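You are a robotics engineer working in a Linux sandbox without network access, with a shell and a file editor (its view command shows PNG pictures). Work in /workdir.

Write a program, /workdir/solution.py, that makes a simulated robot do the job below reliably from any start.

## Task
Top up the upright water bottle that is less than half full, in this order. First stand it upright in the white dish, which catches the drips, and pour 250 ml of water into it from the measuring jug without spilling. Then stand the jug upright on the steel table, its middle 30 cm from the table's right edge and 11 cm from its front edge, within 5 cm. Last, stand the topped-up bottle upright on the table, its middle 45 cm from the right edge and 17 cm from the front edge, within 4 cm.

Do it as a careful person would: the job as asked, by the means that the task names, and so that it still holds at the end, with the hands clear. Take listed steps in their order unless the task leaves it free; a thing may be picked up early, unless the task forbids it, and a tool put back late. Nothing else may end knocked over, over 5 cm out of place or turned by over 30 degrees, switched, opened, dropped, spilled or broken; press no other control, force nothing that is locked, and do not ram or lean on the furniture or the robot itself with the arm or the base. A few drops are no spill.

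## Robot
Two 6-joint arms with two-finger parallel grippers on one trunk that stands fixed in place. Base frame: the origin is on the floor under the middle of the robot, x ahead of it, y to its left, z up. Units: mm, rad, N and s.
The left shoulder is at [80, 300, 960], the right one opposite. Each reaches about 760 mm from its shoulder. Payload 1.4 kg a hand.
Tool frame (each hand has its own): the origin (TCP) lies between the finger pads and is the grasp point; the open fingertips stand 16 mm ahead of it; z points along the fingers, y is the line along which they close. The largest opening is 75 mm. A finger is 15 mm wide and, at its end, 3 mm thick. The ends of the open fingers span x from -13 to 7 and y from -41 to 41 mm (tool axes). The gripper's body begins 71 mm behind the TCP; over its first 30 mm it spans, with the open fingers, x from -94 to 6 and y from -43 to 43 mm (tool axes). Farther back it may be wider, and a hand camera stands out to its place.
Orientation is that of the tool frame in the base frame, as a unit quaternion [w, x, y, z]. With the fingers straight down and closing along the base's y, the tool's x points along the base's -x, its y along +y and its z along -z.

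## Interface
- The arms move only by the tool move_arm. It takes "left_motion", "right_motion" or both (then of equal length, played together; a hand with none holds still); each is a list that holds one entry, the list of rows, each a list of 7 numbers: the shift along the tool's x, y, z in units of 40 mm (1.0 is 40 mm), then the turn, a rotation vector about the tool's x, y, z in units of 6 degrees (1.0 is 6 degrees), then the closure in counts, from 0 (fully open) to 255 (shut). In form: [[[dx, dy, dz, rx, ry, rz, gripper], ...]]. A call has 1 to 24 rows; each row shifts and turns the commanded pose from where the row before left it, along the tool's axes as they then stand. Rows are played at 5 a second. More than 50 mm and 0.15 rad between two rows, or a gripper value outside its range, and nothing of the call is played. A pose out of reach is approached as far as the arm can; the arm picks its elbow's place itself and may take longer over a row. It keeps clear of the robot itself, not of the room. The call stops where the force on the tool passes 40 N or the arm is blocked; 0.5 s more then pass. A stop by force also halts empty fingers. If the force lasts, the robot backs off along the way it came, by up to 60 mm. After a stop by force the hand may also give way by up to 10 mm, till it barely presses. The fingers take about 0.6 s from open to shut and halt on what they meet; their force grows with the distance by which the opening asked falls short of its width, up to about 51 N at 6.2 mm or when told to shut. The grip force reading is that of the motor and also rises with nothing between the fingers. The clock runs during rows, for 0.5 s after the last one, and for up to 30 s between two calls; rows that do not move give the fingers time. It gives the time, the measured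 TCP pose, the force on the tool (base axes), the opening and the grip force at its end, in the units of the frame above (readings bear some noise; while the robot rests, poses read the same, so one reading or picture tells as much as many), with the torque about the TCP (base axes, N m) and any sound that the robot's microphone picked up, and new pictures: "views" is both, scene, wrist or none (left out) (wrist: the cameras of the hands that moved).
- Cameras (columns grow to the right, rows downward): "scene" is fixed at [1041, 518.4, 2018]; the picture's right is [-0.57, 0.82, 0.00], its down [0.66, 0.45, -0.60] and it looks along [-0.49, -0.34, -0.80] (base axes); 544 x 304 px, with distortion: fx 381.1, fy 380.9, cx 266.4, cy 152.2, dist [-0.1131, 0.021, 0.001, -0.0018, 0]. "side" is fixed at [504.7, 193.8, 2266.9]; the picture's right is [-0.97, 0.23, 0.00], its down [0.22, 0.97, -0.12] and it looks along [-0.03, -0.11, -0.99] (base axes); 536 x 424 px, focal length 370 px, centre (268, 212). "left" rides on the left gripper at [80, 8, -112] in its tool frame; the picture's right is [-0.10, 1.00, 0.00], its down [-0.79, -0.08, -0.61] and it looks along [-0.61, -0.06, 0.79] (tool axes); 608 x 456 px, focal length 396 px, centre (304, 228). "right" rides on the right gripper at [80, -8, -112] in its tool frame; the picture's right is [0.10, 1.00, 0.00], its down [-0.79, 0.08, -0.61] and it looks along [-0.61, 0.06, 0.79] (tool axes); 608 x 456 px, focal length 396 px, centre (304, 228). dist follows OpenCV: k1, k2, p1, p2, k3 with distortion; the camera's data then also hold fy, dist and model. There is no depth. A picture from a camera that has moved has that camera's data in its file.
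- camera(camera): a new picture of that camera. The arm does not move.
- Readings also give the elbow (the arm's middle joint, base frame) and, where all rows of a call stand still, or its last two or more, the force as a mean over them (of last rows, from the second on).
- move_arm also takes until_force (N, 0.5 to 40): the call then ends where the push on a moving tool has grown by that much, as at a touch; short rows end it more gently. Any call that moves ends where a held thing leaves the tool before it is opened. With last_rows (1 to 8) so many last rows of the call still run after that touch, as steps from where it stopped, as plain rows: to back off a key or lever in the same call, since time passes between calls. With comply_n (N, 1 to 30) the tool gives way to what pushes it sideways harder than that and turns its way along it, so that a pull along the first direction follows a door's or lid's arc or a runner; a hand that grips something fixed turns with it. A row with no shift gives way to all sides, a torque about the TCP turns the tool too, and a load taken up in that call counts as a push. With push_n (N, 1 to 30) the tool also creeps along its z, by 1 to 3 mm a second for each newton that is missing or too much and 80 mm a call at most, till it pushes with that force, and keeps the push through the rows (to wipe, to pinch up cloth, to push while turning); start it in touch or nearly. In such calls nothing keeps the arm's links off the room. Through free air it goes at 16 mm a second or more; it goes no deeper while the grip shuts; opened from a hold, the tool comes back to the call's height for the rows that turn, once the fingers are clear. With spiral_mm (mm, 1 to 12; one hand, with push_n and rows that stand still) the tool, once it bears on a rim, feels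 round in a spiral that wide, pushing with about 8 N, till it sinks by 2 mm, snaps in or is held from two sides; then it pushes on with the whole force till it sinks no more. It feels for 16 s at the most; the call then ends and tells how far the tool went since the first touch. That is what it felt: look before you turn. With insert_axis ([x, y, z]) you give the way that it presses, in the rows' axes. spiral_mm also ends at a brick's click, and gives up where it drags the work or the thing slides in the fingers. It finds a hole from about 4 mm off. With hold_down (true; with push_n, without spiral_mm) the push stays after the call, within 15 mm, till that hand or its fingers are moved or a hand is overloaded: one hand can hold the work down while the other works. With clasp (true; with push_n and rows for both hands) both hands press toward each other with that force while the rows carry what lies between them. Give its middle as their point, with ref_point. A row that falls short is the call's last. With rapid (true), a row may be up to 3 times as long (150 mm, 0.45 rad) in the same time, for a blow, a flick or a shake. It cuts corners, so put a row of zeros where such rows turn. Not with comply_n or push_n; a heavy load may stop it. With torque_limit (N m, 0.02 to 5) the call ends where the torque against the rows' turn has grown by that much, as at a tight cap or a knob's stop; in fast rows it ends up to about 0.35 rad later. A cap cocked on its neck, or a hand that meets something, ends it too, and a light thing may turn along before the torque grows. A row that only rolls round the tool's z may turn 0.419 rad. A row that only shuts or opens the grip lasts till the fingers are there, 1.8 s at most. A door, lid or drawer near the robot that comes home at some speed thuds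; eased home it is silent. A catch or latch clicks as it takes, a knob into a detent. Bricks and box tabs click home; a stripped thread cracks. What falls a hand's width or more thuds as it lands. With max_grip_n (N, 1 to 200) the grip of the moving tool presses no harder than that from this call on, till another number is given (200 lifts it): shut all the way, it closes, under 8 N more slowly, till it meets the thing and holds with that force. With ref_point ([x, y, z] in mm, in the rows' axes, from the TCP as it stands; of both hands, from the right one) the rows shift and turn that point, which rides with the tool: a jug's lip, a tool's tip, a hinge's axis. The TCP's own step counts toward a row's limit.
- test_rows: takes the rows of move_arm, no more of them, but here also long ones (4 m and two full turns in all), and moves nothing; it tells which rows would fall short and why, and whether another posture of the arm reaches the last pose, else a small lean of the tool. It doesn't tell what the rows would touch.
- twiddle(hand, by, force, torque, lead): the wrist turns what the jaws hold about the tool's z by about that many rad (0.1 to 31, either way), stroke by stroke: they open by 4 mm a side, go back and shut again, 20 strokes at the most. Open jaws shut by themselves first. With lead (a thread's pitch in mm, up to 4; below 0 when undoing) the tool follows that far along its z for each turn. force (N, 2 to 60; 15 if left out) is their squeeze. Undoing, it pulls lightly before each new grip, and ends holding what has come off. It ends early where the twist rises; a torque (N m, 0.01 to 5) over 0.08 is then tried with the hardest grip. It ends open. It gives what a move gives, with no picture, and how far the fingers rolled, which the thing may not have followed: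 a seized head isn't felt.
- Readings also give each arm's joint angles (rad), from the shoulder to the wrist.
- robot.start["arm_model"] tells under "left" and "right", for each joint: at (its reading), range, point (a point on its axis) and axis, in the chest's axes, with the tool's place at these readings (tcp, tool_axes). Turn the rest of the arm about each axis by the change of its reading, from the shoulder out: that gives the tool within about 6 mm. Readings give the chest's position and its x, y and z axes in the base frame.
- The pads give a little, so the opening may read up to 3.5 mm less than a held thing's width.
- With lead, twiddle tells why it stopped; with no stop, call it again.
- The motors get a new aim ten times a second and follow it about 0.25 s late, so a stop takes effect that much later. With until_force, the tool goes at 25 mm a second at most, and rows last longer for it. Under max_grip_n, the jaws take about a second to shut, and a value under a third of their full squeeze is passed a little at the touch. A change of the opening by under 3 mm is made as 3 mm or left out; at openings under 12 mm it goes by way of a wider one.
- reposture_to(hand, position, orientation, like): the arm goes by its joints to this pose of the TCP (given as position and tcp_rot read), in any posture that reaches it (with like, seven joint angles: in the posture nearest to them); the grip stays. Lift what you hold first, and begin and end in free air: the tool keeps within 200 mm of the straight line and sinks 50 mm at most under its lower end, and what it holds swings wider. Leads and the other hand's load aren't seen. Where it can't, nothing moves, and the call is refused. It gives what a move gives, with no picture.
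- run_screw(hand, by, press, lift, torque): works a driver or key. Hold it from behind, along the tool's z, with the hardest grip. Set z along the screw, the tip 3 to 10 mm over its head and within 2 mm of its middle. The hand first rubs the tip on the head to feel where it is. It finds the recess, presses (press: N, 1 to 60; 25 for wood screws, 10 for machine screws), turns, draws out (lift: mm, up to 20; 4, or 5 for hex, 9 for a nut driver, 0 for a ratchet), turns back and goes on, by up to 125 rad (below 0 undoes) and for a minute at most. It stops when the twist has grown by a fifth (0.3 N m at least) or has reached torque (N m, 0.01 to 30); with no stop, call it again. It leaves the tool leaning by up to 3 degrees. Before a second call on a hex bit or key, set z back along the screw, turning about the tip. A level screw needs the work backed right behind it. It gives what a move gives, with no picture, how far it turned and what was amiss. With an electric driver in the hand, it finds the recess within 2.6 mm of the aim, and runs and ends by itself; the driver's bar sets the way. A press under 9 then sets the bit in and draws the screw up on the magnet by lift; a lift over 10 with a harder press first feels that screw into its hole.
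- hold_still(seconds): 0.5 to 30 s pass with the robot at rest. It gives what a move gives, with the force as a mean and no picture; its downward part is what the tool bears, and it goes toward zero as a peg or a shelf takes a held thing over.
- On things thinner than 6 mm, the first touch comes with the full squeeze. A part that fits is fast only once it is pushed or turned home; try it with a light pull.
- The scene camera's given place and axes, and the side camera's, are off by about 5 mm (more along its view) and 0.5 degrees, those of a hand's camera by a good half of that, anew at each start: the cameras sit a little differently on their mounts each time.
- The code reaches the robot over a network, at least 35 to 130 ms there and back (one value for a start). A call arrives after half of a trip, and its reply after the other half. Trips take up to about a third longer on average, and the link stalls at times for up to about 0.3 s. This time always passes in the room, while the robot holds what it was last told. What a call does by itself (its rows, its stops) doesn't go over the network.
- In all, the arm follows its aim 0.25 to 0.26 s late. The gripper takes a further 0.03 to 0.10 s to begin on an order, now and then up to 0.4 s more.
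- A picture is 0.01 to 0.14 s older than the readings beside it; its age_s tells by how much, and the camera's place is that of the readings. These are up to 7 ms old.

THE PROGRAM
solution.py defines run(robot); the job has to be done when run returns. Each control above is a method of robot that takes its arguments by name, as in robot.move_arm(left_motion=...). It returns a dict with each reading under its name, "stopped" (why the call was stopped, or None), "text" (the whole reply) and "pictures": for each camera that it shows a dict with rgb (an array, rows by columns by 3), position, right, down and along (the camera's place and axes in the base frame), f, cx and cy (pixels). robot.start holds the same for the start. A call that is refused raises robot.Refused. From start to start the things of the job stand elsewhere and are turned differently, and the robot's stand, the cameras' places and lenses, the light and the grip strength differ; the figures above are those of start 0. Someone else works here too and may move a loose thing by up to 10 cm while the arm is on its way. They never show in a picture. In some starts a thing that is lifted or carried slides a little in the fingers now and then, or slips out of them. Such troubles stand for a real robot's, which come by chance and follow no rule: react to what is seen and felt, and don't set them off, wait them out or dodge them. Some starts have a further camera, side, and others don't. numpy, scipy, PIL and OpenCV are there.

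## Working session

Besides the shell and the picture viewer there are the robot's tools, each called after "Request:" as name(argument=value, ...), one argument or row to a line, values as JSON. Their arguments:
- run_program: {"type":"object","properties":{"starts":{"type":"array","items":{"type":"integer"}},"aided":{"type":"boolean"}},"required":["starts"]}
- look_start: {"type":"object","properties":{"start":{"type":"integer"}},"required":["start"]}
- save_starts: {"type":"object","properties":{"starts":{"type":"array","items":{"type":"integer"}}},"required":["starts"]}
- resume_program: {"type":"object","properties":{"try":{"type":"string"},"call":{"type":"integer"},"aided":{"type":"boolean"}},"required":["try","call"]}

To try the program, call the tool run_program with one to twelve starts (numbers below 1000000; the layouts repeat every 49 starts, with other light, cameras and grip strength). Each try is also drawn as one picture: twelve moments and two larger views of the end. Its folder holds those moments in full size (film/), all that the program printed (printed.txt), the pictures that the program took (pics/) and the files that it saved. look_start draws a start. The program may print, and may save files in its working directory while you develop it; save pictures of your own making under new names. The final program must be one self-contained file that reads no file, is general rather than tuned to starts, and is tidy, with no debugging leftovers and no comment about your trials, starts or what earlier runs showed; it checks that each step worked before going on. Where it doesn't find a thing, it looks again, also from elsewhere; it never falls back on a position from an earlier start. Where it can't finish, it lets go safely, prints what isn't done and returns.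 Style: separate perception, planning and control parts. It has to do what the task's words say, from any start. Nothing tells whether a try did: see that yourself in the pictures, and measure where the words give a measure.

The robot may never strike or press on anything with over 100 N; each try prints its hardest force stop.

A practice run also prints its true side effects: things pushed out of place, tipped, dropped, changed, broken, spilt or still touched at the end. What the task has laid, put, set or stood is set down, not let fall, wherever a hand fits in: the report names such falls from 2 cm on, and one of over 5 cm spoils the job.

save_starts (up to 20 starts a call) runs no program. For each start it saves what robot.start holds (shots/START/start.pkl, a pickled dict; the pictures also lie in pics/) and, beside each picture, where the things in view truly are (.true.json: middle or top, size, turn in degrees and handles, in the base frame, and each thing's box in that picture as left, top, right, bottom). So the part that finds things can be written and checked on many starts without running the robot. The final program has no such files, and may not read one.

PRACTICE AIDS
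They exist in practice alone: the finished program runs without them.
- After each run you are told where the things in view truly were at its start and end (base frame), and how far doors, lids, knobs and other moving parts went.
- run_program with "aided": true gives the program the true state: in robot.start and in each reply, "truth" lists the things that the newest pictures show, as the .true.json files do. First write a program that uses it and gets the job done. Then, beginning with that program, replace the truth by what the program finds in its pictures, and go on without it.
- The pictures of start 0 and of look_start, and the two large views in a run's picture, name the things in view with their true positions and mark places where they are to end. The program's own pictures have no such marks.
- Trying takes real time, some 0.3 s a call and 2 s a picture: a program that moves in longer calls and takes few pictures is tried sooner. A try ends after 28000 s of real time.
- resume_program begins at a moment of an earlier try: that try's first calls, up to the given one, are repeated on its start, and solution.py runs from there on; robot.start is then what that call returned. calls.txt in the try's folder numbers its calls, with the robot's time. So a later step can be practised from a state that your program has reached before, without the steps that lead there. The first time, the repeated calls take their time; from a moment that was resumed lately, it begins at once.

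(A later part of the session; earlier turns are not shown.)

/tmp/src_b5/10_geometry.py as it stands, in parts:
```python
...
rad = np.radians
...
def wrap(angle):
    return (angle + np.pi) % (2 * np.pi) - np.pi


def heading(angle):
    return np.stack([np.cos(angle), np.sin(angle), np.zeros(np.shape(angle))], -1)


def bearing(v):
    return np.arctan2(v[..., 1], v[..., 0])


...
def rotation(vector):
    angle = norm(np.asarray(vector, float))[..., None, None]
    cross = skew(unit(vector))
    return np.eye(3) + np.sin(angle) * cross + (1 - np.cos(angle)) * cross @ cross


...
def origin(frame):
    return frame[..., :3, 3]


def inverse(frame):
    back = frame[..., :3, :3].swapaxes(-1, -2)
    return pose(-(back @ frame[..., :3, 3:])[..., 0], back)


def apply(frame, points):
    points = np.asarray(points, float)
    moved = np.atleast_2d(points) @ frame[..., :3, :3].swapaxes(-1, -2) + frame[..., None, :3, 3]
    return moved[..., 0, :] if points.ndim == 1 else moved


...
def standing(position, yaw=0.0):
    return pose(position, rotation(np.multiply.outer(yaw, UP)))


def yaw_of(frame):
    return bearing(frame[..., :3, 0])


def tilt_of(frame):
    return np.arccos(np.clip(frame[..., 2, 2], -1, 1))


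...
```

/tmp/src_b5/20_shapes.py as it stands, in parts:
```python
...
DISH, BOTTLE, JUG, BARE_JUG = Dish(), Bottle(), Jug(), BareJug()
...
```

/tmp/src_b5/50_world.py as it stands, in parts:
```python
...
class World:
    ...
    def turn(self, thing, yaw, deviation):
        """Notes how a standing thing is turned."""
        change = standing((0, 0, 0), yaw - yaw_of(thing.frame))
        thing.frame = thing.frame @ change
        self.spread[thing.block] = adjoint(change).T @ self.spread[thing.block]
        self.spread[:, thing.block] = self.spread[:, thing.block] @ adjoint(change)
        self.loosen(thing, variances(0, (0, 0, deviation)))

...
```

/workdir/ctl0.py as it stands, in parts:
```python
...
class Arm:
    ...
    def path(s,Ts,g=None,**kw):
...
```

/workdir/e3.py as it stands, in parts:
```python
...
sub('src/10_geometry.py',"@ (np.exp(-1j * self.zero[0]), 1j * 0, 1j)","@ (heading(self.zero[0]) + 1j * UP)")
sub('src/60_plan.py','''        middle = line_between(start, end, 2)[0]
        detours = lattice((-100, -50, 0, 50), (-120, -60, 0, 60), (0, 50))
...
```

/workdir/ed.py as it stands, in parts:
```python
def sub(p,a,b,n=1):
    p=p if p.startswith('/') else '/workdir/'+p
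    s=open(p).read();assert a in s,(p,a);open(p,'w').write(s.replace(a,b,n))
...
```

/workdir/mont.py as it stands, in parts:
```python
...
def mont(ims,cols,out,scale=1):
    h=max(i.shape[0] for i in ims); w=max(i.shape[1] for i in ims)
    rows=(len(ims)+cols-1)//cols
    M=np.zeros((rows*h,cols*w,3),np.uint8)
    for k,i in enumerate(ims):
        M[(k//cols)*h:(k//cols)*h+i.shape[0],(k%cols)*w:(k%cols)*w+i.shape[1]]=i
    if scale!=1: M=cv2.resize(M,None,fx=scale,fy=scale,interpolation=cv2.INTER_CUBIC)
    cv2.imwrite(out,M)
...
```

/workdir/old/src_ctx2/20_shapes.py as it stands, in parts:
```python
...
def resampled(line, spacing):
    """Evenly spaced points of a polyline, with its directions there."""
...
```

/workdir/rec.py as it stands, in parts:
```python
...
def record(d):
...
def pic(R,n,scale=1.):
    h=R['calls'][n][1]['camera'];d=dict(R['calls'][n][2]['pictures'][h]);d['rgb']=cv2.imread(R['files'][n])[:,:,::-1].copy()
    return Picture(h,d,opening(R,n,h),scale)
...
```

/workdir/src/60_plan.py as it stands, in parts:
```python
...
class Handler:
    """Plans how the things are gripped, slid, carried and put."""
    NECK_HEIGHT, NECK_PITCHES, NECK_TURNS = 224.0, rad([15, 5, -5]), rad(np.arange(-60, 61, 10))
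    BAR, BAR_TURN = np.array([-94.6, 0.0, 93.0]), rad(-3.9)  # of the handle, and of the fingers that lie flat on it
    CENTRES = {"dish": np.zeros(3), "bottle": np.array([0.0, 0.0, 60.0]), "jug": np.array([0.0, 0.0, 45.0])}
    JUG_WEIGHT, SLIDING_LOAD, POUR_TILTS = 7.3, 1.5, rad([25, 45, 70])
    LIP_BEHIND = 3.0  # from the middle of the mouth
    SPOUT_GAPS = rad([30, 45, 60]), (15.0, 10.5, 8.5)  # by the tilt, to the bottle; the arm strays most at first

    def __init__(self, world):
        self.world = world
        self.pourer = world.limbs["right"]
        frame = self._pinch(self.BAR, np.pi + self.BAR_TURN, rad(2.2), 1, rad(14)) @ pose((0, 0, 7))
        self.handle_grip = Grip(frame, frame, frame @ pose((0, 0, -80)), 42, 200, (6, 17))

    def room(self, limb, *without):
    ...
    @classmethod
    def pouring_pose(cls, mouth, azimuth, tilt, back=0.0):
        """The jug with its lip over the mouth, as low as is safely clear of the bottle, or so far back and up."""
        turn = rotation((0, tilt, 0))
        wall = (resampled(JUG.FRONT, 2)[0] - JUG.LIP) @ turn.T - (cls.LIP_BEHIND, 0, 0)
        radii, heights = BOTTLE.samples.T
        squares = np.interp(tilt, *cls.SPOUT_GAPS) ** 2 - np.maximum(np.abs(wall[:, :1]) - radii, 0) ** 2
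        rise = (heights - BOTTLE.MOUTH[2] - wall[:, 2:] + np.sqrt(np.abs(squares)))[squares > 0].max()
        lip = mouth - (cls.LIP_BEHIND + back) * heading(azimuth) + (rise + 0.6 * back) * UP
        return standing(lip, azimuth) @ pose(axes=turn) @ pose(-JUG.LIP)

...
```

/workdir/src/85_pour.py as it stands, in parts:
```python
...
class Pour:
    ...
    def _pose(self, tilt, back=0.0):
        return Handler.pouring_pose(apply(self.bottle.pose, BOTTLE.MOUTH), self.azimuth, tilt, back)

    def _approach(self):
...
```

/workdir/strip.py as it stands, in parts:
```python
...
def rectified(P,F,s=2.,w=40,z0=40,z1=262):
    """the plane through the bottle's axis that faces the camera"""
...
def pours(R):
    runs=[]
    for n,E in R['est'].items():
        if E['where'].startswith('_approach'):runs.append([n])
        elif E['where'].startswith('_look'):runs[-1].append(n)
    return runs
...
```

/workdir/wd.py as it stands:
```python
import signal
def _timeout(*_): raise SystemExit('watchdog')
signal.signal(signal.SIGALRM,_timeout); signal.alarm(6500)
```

View /workdir/v/a.png

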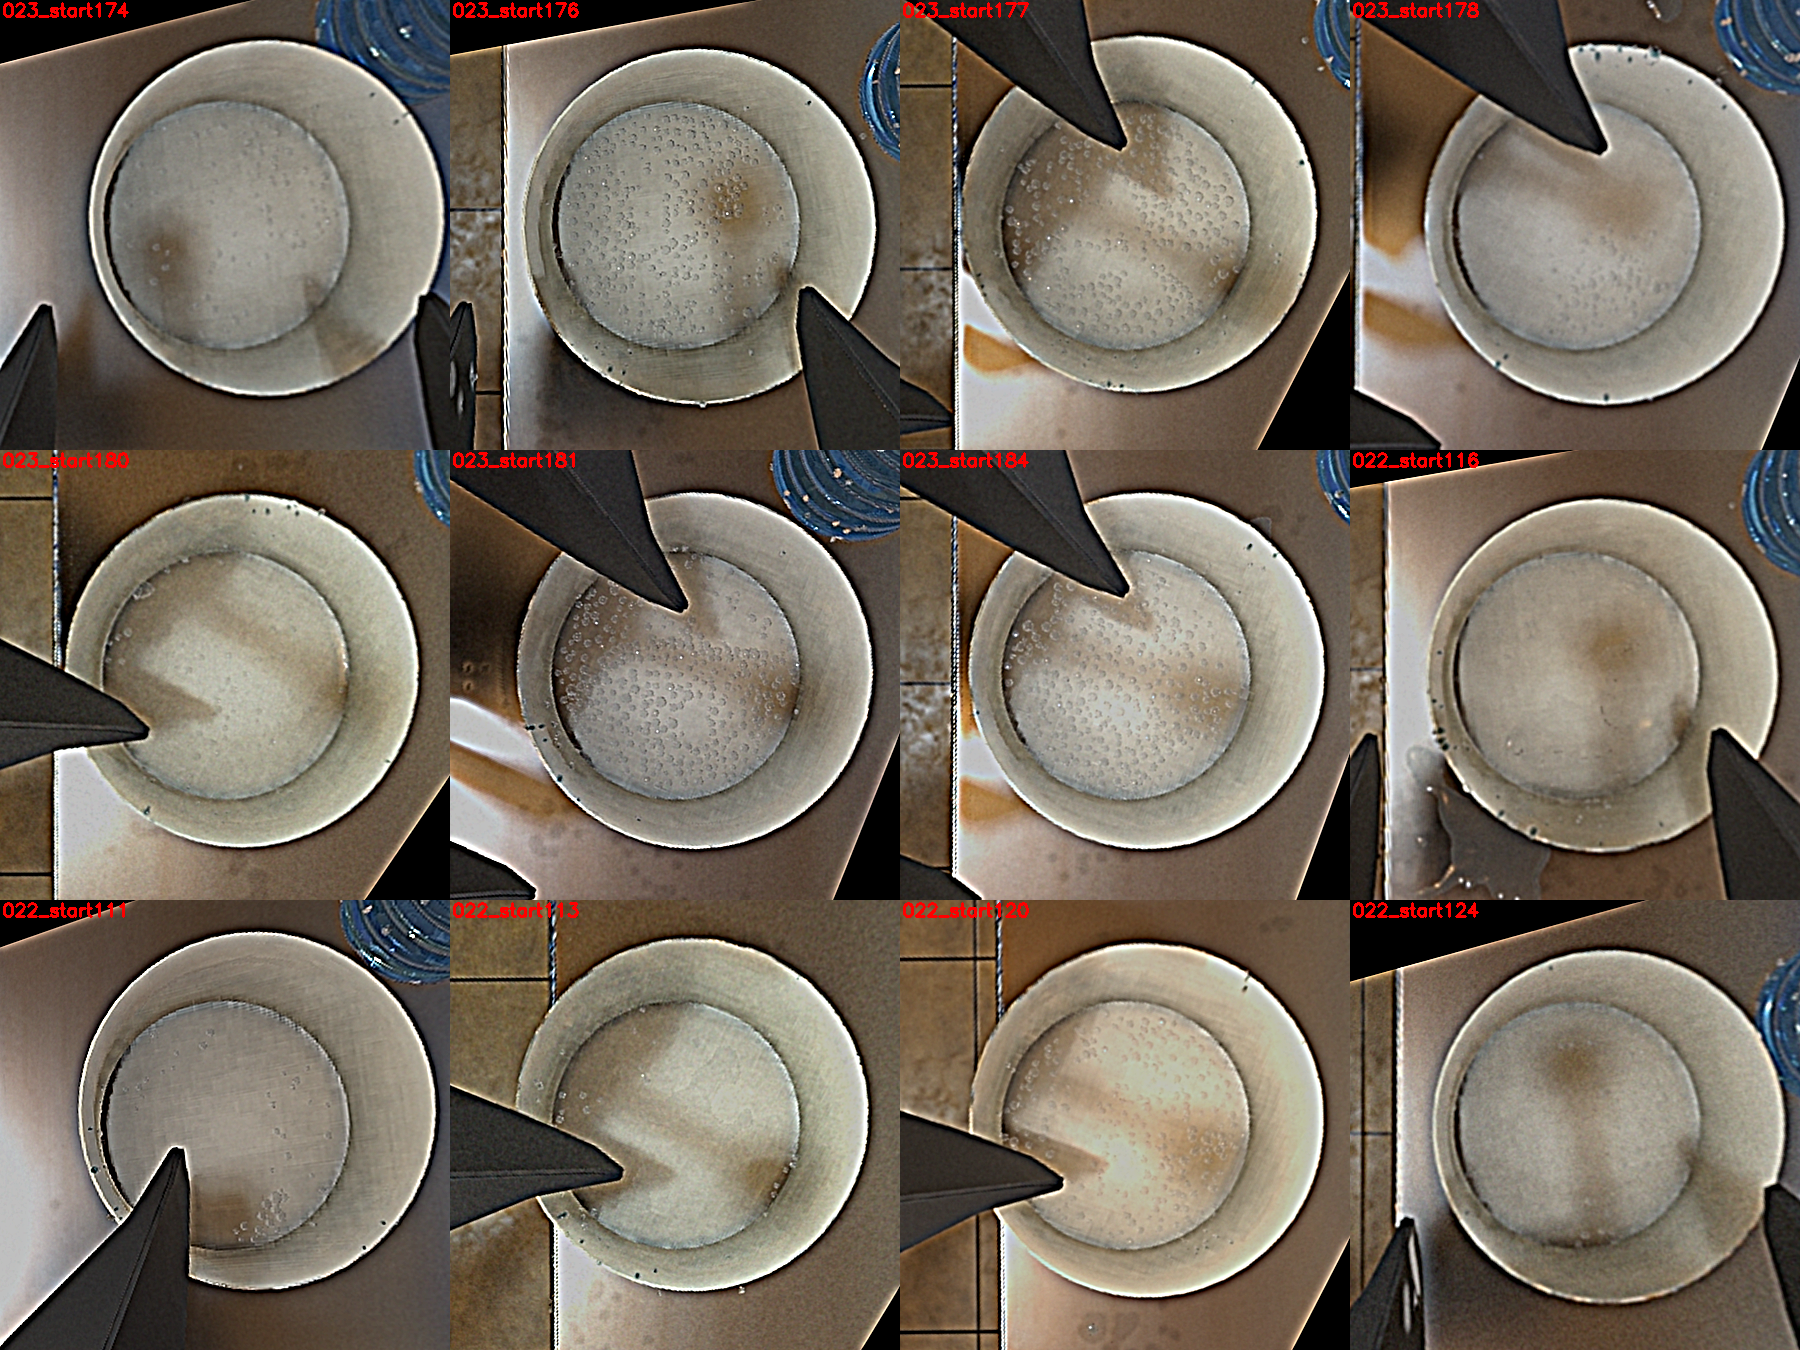

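```bash
cd /workdir && export OMP_NUM_THREADS=1 OPENBLAS_NUM_THREADS=1 && cat > t70.py <<'E'
"mouth zoom, every frame from the onset"
from strip import *
rows=[];K=int(sys.argv[1]);T0=float(sys.argv[2])
for d in sys.argv[3:]:
    R=record('runs/'+d);ns=pours(R)[0][1:];tl=np.array([np.degrees(tilt_of(R['est'][n]['poses']['jug'])) for n in ns]);k=np.argmax(tl>T0);ns=ns[k:k+K]
    for n in ns+[ns[-1]]*(K-len(ns)):
        P=pic(R,n);E=R['est'][n];F=inverse(E['cam'])@E['poses']['bottle'];im,to=rectified(P,F,3.6,26,190,262)
        J=E['poses']['jug'];lip=standing((0,0,0),-yaw_of(J))[:3,:3]@(apply(J,JUG.LIP)-apply(E['poses']['bottle'],BOTTLE.MOUTH))
        eye=origin(E['cam'])-origin(E['poses']['bottle'])
        cv2.putText(im,f"{d[-2:]} t{np.degrees(tilt_of(J)):.0f} {lip[0]:.0f},{lip[1]:.0f},{lip[2]:.0f} a{np.degrees(wrap(bearing(eye)-yaw_of(J))):.0f}",(2,im.shape[0]-6),0,.42,(0,255,255),1,cv2.LINE_AA);rows.append(im)
mont(rows,10,'v/a.png',1)
E
timeout 300 python3 t70.py 20 44.5 023_start176 023_start181 023_start184
```

```text
(no output)
```

View /workdir/v/a.png

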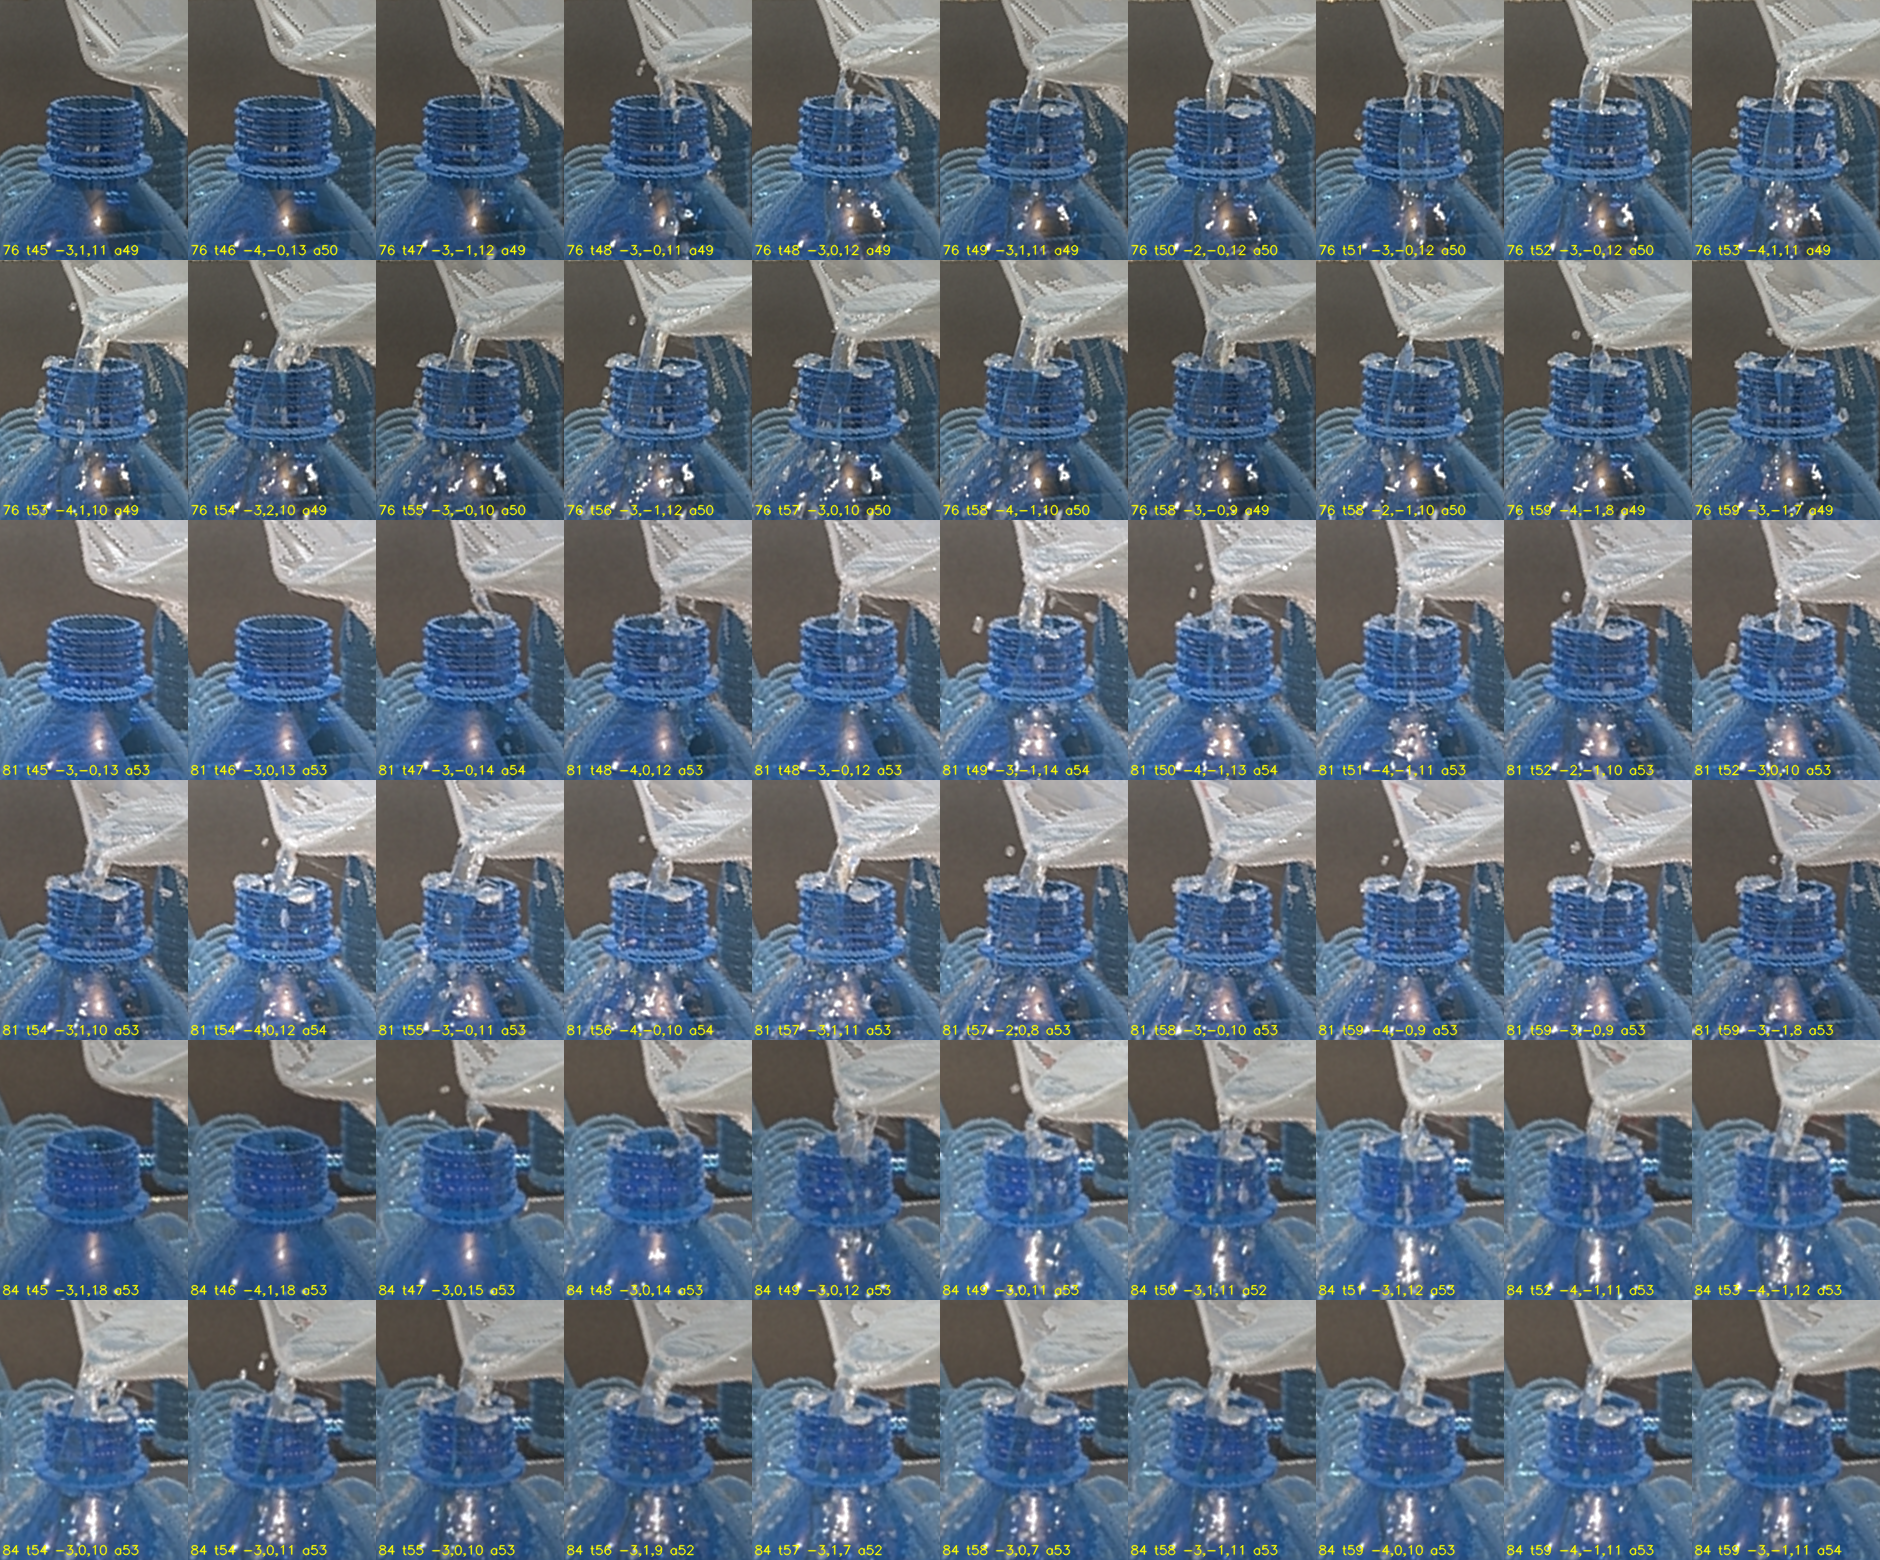

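```bash
cd /workdir && export OMP_NUM_THREADS=1 OPENBLAS_NUM_THREADS=1 && sed -n '/^class Bottle/,/^class BareJug/p' src/20_shapes.py && cat > /tmp/e.py <<'E'
import sys;sys.path.insert(0,'/workdir')
from ed import *
P='src/60_plan.py'
sub(P,'''    LIP_BEHIND = 3.0  # from the middle of the mouth
    SPOUT_GAPS = rad([30, 45, 60]), (15.0, 10.5, 8.5)''','''    LIP_PLACES = (3, 12), (1.0, -4.0)  # by the flow, past the mouth's middle; a trickle curls back, a stream shoots on
    SPOUT_GAPS = rad([30, 45, 60]), (15.0, 10.0, 7.5)''')
sub(P,"def pouring_pose(cls, mouth, azimuth, tilt, back=0.0):","def pouring_pose(cls, mouth, azimuth, tilt, flow=0.0, back=0.0):")
sub(P,'''        turn = rotation((0, tilt, 0))
        wall = (resampled(JUG.FRONT, 2)[0] - JUG.LIP) @ turn.T - (cls.LIP_BEHIND, 0, 0)
''','''        turn, ahead = rotation((0, tilt, 0)), np.interp(flow, *cls.LIP_PLACES)
        wall = (resampled(JUG.FRONT, 2)[0] - JUG.LIP) @ turn.T + (ahead, 0, 0)
''')
sub(P,"mouth - (cls.LIP_BEHIND + back) * heading(azimuth)","mouth + (ahead - back) * heading(azimuth)")
P='src/85_pour.py'
sub(P,'''        return Handler.pouring_pose(apply(self.bottle.pose, BOTTLE.MOUTH), self.azimuth, tilt, back)
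''','''        flow = self.transfer.flow if self.transfer else 0.0
        return Handler.pouring_pose(apply(self.bottle.pose, BOTTLE.MOUTH), self.azimuth, tilt, flow, back)
''')
E
python3 /tmp/e.py; for d in runs/023_start18[014]; do grep "POUR tilt" $d/log.txt | cut -c20-120 | awk '{printf "%s f%s p%s | ", $3,$11,$9}'; echo; done
```

```text
class Bottle(Solid):
    HULL = [(0, 32, 0, 195), (0, 16, 195, 233)]
    BLUENESS, BESIDE = (0.05, 3), np.array([5.0, 8.0])
    MOUTH = np.array([0.0, 0.0, 232.5])
    WALL, EMPTY_WEIGHT = 0.6, 0.25

    def __init__(self):
        super().__init__([(28.3, 1.5), (31.7, 6.5), (31.9, 48), (31.6, 86), (31.2, 98), (29.6, 110),
                          (27.6, 122), (25.4, 134), (26.5, 146), (29.1, 158), (31.4, 170), (31.3, 182),
                          (28.5, 192), (22.5, 200), (17.6, 206), (12.2, 211), (12.9, 220), (12.6, 232)], 4)
        self.levels = np.arange(3.0, 232.0)
        self.volumes = np.cumsum(np.pi * (self.radius_at(self.levels) - self.WALL) ** 2) / 1000

    def volume(self, level):
        return np.interp(level, self.levels, self.volumes)

    def level(self, volume):
        return np.interp(volume, self.volumes, self.levels)

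    def contours(self, eye):
        return self.outer(eye, self.silhouette(eye, BLUE), ring_contour(eye, 28.3, 1.2, 36, BLUE),
                          ring_contour(eye, 12.6, 232.5, 32, BLUE))


class BareJug(Solid):
28.0/28.3 f25.9 p0 | 29.3/29.0 f16.4 p21 | 30.6/30.6 f0.0 p0 | 31.9/31.6 f0.0 p0 | 33.1/33.0 f7.9 p15 | 34.3/34.2 f0.0 p0 | 35.5/35.4 f0.0 p0 | 36.6/36.5 f0.0 p0 | 37.8/37.8 f0.0 p0 | 38.9/38.8 f0.0 p0 | 39.9/39.6 f0.0 p0 | 41.0/41.0 f0.0 p0 | 42.0/42.1 f0.0 p0 | 43.0/42.9 f0.0 p0 | 44.0/43.9 f0.0 p0 | 44.9/45.0 f0.0 p0 | 45.9/46.0 f0.0 p0 | 46.8/46.7 f5.9 p9 | 47.7/47.7 f6.9 p12 | 48.5/48.5 f7.0 p11 | 49.3/49.4 f10.2 p25 | 50.2/50.2 f11.2 p34 | 51.0/50.7 f13.1 p50 | 51.8/52.1 f14.4 p66 | 52.6/52.6 f15.0 p87 | 53.4/53.3 f15.8 p103 | 54.2/53.8 f15.9 p120 | 55.0/55.2 f16.5 p133 | 55.9/56.0 f16.9 p150 | 56.7/56.9 f16.8 p172 | 57.6/57.5 f17.2 p189 | 58.5/58.5 f17.1 p211 | 58.6/58.5 f13.3 p226 | 58.6/58.5 f10.3 p239 | 51.6/51.8 f0.0 p243 | 51.6/51.8 f0.0 p243 | 
28.0/27.9 f25.9 p0 | 29.3/28.9 f4.0 p6 | 30.6/30.6 f0.0 p0 | 31.9/31.7 f0.0 p0 | 33.1/33.0 f0.0 p0 | 34.3/34.2 f0.0 p0 | 35.5/35.3 f0.0 p0 | 36.6/36.5 f0.0 p0 | 37.8/37.8 f0.0 p0 | 38.9/38.9 f0.0 p0 | 39.9/39.9 f0.0 p0 | 41.0/40.9 f0.0 p0 | 42.0/42.1 f0.0 p0 | 43.0/43.1 f0.0 p0 | 44.0/43.9 f0.0 p0 | 44.9/45.1 f0.0 p0 | 45.9/45.8 f0.0 p0 | 46.8/46.7 f5.5 p9 | 47.7/47.7 f5.6 p9 | 48.5/48.4 f8.3 p19 | 49.3/49.4 f10.3 p30 | 50.2/50.2 f11.8 p44 | 51.0/51.0 f12.8 p57 | 51.8/51.6 f13.8 p75 | 52.6/52.4 f14.4 p90 | 53.4/53.7 f14.9 p107 | 54.2/54.0 f15.7 p123 | 55.0/55.2 f15.9 p141 | 55.9/55.9 f16.0 p160 | 56.7/56.7 f16.1 p178 | 57.6/57.4 f16.2 p193 | 58.5/58.4 f15.8 p209 | 58.9/59.1 f13.6 p225 | 58.9/59.0 f10.3 p237 | 58.9/59.1 f7.8 p248 | 51.9/52.2 f0.0 p258 | 51.9/51.8 f0.0 p258 | 
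28.0/28.3 f25.9 p0 | 29.3/29.0 f21.1 p24 | 30.6/30.4 f20.6 p45 | 31.9/32.2 f0.0 p0 | 33.1/32.8 f2.9 p3 | 34.3/34.3 f2.6 p3 | 35.5/35.7 f2.9 p3 | 36.6/36.3 f2.5 p3 | 37.8/37.8 f2.9 p3 | 38.9/38.9 f2.6 p3 | 39.9/39.8 f2.9 p3 | 41.0/41.0 f0.0 p0 | 42.0/42.0 f0.0 p0 | 43.0/43.1 f0.0 p0 | 44.0/43.9 f4.2 p4 | 44.9/45.3 f5.5 p8 | 45.9/45.7 f6.3 p9 | 46.8/46.9 f6.6 p11 | 47.7/47.6 f7.6 p12 | 48.5/48.6 f10.0 p22 | 49.3/49.4 f10.2 p26 | 50.2/50.2 f12.2 p40 | 51.0/50.7 f13.0 p52 | 51.8/51.7 f13.3 p60 | 52.6/52.6 f14.5 p75 | 53.4/53.6 f15.4 p91 | 54.2/54.0 f16.1 p107 | 55.0/54.8 f16.8 p130 | 55.9/56.1 f16.7 p149 | 56.7/56.9 f17.1 p167 | 57.6/57.7 f17.4 p183 | 58.5/58.2 f17.7 p203 | 58.9/59.1 f15.4 p218 | 58.9/58.9 f12.0 p233 | 58.9/59.0 f9.4 p244 | 51.9/51.6 f0.0 p246 | 51.9/51.5 f0.0 p246 | 
```

```bash
cd /workdir; ls; wc -l src/*; cat build.sh
```

```text
__pycache__
build.sh
cal1.pkl
cal1.py
cal2.py
cal3.py
cal4.py
cal5.pkl
cal5.py
cal6.py
cal7.py
ctl0.py
ctl1.py
ctl2.py
dev.py
devlog.py
e1.py
e2.py
e3.py
ed.py
ex1.py
ex2.py
ex3.py
ex4.py
ex5.py
ex6.py
ex7.py
ex8.py
ex9.py
kin.py
mock.py
mock0.py
mock2.py
mont.py
old
par.pkl
pics
rec.py
ref16.pkl
runs
shots
solution.py
src
start0
strip.py
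summ.py
summ2.py
t1.py
t10.py
t11.py
t12.py
t13.py
t14.py
t15.py
t16.py
t17.py
t18.py
t19.py
t2.py
t20.py
t21.py
t22.py
t23.py
t24.py
t25.py
t26.py
t27.py
t28.py
t29.py
t3.py
t30.py
t31.py
t32.py
t33.py
t34.py
t35.py
t36.py
t37.py
t38.py
t39.py
t4.py
t40.py
t41.py
t42.py
t43.py
t44.py
t45.py
t46.py
t47.py
t48.py
t49.py
t5.py
t50.py
t51.py
t52.py
t53.py
t54.py
t55.py
t56.py
t57.py
t58.py
t59.py
t6.py
t60.py
t61.py
t62.py
t63.py
t64.py
t65.py
t66.py
t67.py
t68.py
t69.py
t7.py
t70.py
t8.py
t9.py
v
var.py
variants.py
wd.py
x.py
yawc.pkl
    31 src/00_head.py
   206 src/10_geometry.py
   224 src/20_shapes.py
   288 src/30_edges.py
   221 src/50_world.py
   225 src/55_lookout.py
   429 src/60_plan.py
   118 src/70_arm.py
   193 src/80_skills.py
   138 src/85_pour.py
   212 src/90_job.py
  2285 total
#!/bin/bash
# ./build.sh [extra dev files]  -> solution.py ; with no args the final file
cd /workdir
if [ $# -eq 0 ]; then cat src/*.py > solution.py; else cat wd.py src/*.py "$@" > solution.py; fi
python3 -m py_compile solution.py && wc -l solution.py
```

```bash
cd /workdir; cat src/85_pour.py
```

```text
# ======================================================================================
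# Control: pouring
# ======================================================================================

class Pour:
    """Tilts the lifted jug about its lip, which the watching camera keeps over the bottle's mouth,
    until the level in the bottle has risen by the amount."""
    RELEASE, LAST_HEAD = 19.0, 24.0  # what one step of the tilt brings above the lip, and what is to stay there
    AFTERFLOW, SHORTFALL = 1.1, 10.0  # how long before the amount is reached the tilt is taken back; ml
    TILTS = rad([28, 45, 65])  # at first, midway and near the end
    BACK, EASED = 35.0, 4.0  # how far the lip is kept back before and after, and while the jug is righted

    def __init__(self, hands):
        self.hands, self.world, self.lookout, self.gauge = hands, hands.world, hands.lookout, hands.lookout.gauge
        self.jug, self.bottle = self.world.jug, self.world.bottle
        self.limb = self.jug.holder
        self.arm, self.watcher = hands.arms[self.limb], self.world.other(self.limb)
        self.azimuth = hands.handler.pouring_azimuth(self.bottle.spot)[0]
        self.tilt, self.transfer = self.TILTS[0], None
        self.wanted = AMOUNT - self.gauge.poured
        self.usual_score, self.blind_looks = 0.0, 0

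    def run(self):
        self._approach()
        try:
            self._close_in()
            for _ in range(3):
                self._stream()
                self._pause()
                if self.gauge.poured > AMOUNT - self.SHORTFALL:
                    break
        finally:
            if self.hands.holds(self.limb):
                self._aim(self.tilt - rad(8), self.EASED)
                self._aim(self.tilt, self.BACK)

    def _pose(self, tilt, back=0.0):
        flow = self.transfer.flow if self.transfer else 0.0
        return Handler.pouring_pose(apply(self.bottle.pose, BOTTLE.MOUTH), self.azimuth, tilt, flow, back)

    def _approach(self):
        """Brings the jug near, and finds how it lies to the bottle from ahead and then from the side."""
        self._watch(rad(5), line_between(self.jug.pose, self._pose(self.tilt, self.BACK), 3))
        self._check_bottle()
        self.limb.centre = self._centre()
        self.hands.carry(self.jug, self._pose(self.tilt, self.BACK))
        self._check_bottle()
        shunned = []
        for _ in range(3):
            self._watch(rad(60), shunned=shunned)
            if self.jug in self._check_bottle(leeway=8):
                return
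            shunned.append(origin(self.watcher.camera()))
        raise Setback("the jug's lip is not to be seen")

    def _close_in(self):
        """Brings the lip over the mouth by stages, for the arm strays when its joints turn back."""
        for share in (0.7, 0.35, 0):
            self._aim(self.tilt, share * self.BACK)
        self.gauge.start(*self._track())
        self.transfer = Transfer(self.gauge, self.world.clock)

    def _watch(self, angle, way=(), shunned=()):
        """Takes the watcher to a view from this angle off the spout's direction."""
        def liking(eyes):
            sights = eyes - apply(self.bottle.pose, BOTTLE.MOUTH)
            return 1.5 * wrap(bearing(sights) - self.azimuth - angle) ** 2 + ((sights[:, 2] - 60) / 120) ** 2

        first, middle, last = (self._pose(tilt) for tilt in self.TILTS)
        frames = [self.jug.pose, *way, first, last]
        bottle = apply(self.bottle.pose, np.concatenate([circle(30, height, 5)[0] for height in (60, 120, 180, 233)]))
        sights = [bottle, bottle, apply(first, JUG.rim[0]), apply(middle, JUG.skin), apply(last, JUG.rim[0])]
        self.hands.watch(self.limb, [frame @ inverse(self.jug.frame) for frame in frames],
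                         [(self.jug, frame) for frame in frames], sights, liking, shunned)

    def _check_bottle(self, leeway=20):
        before = self.bottle.spot
        seen = self.hands.check(self.jug, self.bottle)
        if self.bottle not in seen or apart(before, self.bottle.spot) > leeway:
            self.bottle.sure = self.world.dish.sure = False
            raise Setback("the bottle is not where it was")
        return seen

    def _stream(self):
        """Tilts on, while the lip is in its place, till the water on its way makes up the amount."""
        transfer, most_held = self.transfer, 0.0
        for _ in range(120):
            miss = self._look()
            if transfer.moved + transfer.flow * self.AFTERFLOW > self.wanted:
                return
            most_held = max(most_held, transfer.held) if transfer.moved > 80 else 0.0
            if transfer.faint_looks > 5 or transfer.held < max(most_held - 80, self.wanted - 20):
                raise Defeat("the level in the bottle doesn't rise as it should")
            capacity = JUG.capacity(self.tilt)
            kept = np.clip(transfer.held - self.wanted - self.LAST_HEAD, capacity - self.RELEASE, capacity)
            self._aim(JUG.brimming_tilt(kept) if miss < 5 else self.tilt)
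        raise Setback("the pouring takes too long")

    def _pause(self):
        """Ends the stream, lets the last drops fall and reads the calm level."""
        self._aim(self.tilt - rad(7), self.EASED)
        for _ in range(2):
            self._aim(self.tilt, self.EASED)
            self._look()

    def _look(self):
        """Follows the level. Gives how far the lip is off its place."""
        self.transfer.follow(*self._track(), self.tilt, self.world.clock)
        return apart(apply(self.jug.pose, JUG.LIP), apply(self._pose(self.tilt), JUG.LIP))

    def _track(self):
        """Follows the bottle and the jug in a new picture. Gives that, and the bottle's pose in the camera."""
        lookout, watcher = self.lookout, self.watcher
        if not self.hands.holds(self.limb):
            raise Setback("the jug has slipped out")
        picture = lookout.picture(watcher)
        if not lookout.track(watcher, picture, self.bottle, tries=0):
            self.world.loosen(self.bottle, variances((4, 4, 0), 0))
            self._check_bottle(leeway=8)
        score = lookout.track(watcher, picture, self.jug, tries=0, least=0.8 * self.usual_score)
        seen = score or lookout.locate(watcher, picture, self.jug)
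        self.usual_score, self.blind_looks = score, 0 if seen else self.blind_looks + 1
        if self.blind_looks > 3:
            raise Setback("the jug's lip is not to be seen")
        return picture, inverse(watcher.camera()) @ self.bottle.pose

    def _centre(self):
        """Where the jug's weight hangs in the tool; the water runs toward the spout as it tilts."""
        return apply(self.jug.frame, Handler.CENTRES["jug"] + (25 * self.tilt, 0, 0))

    def _aim(self, tilt, back=0.0):
        self.tilt = max(tilt, 0.0)
        self.limb.centre = self._centre()
        self.arm.take_up(0.5)
        self.hands.lead(self.jug, self._pose(self.tilt, back),
                        weight=Handler.JUG_WEIGHT - WATER_WEIGHT * self.gauge.poured)
```

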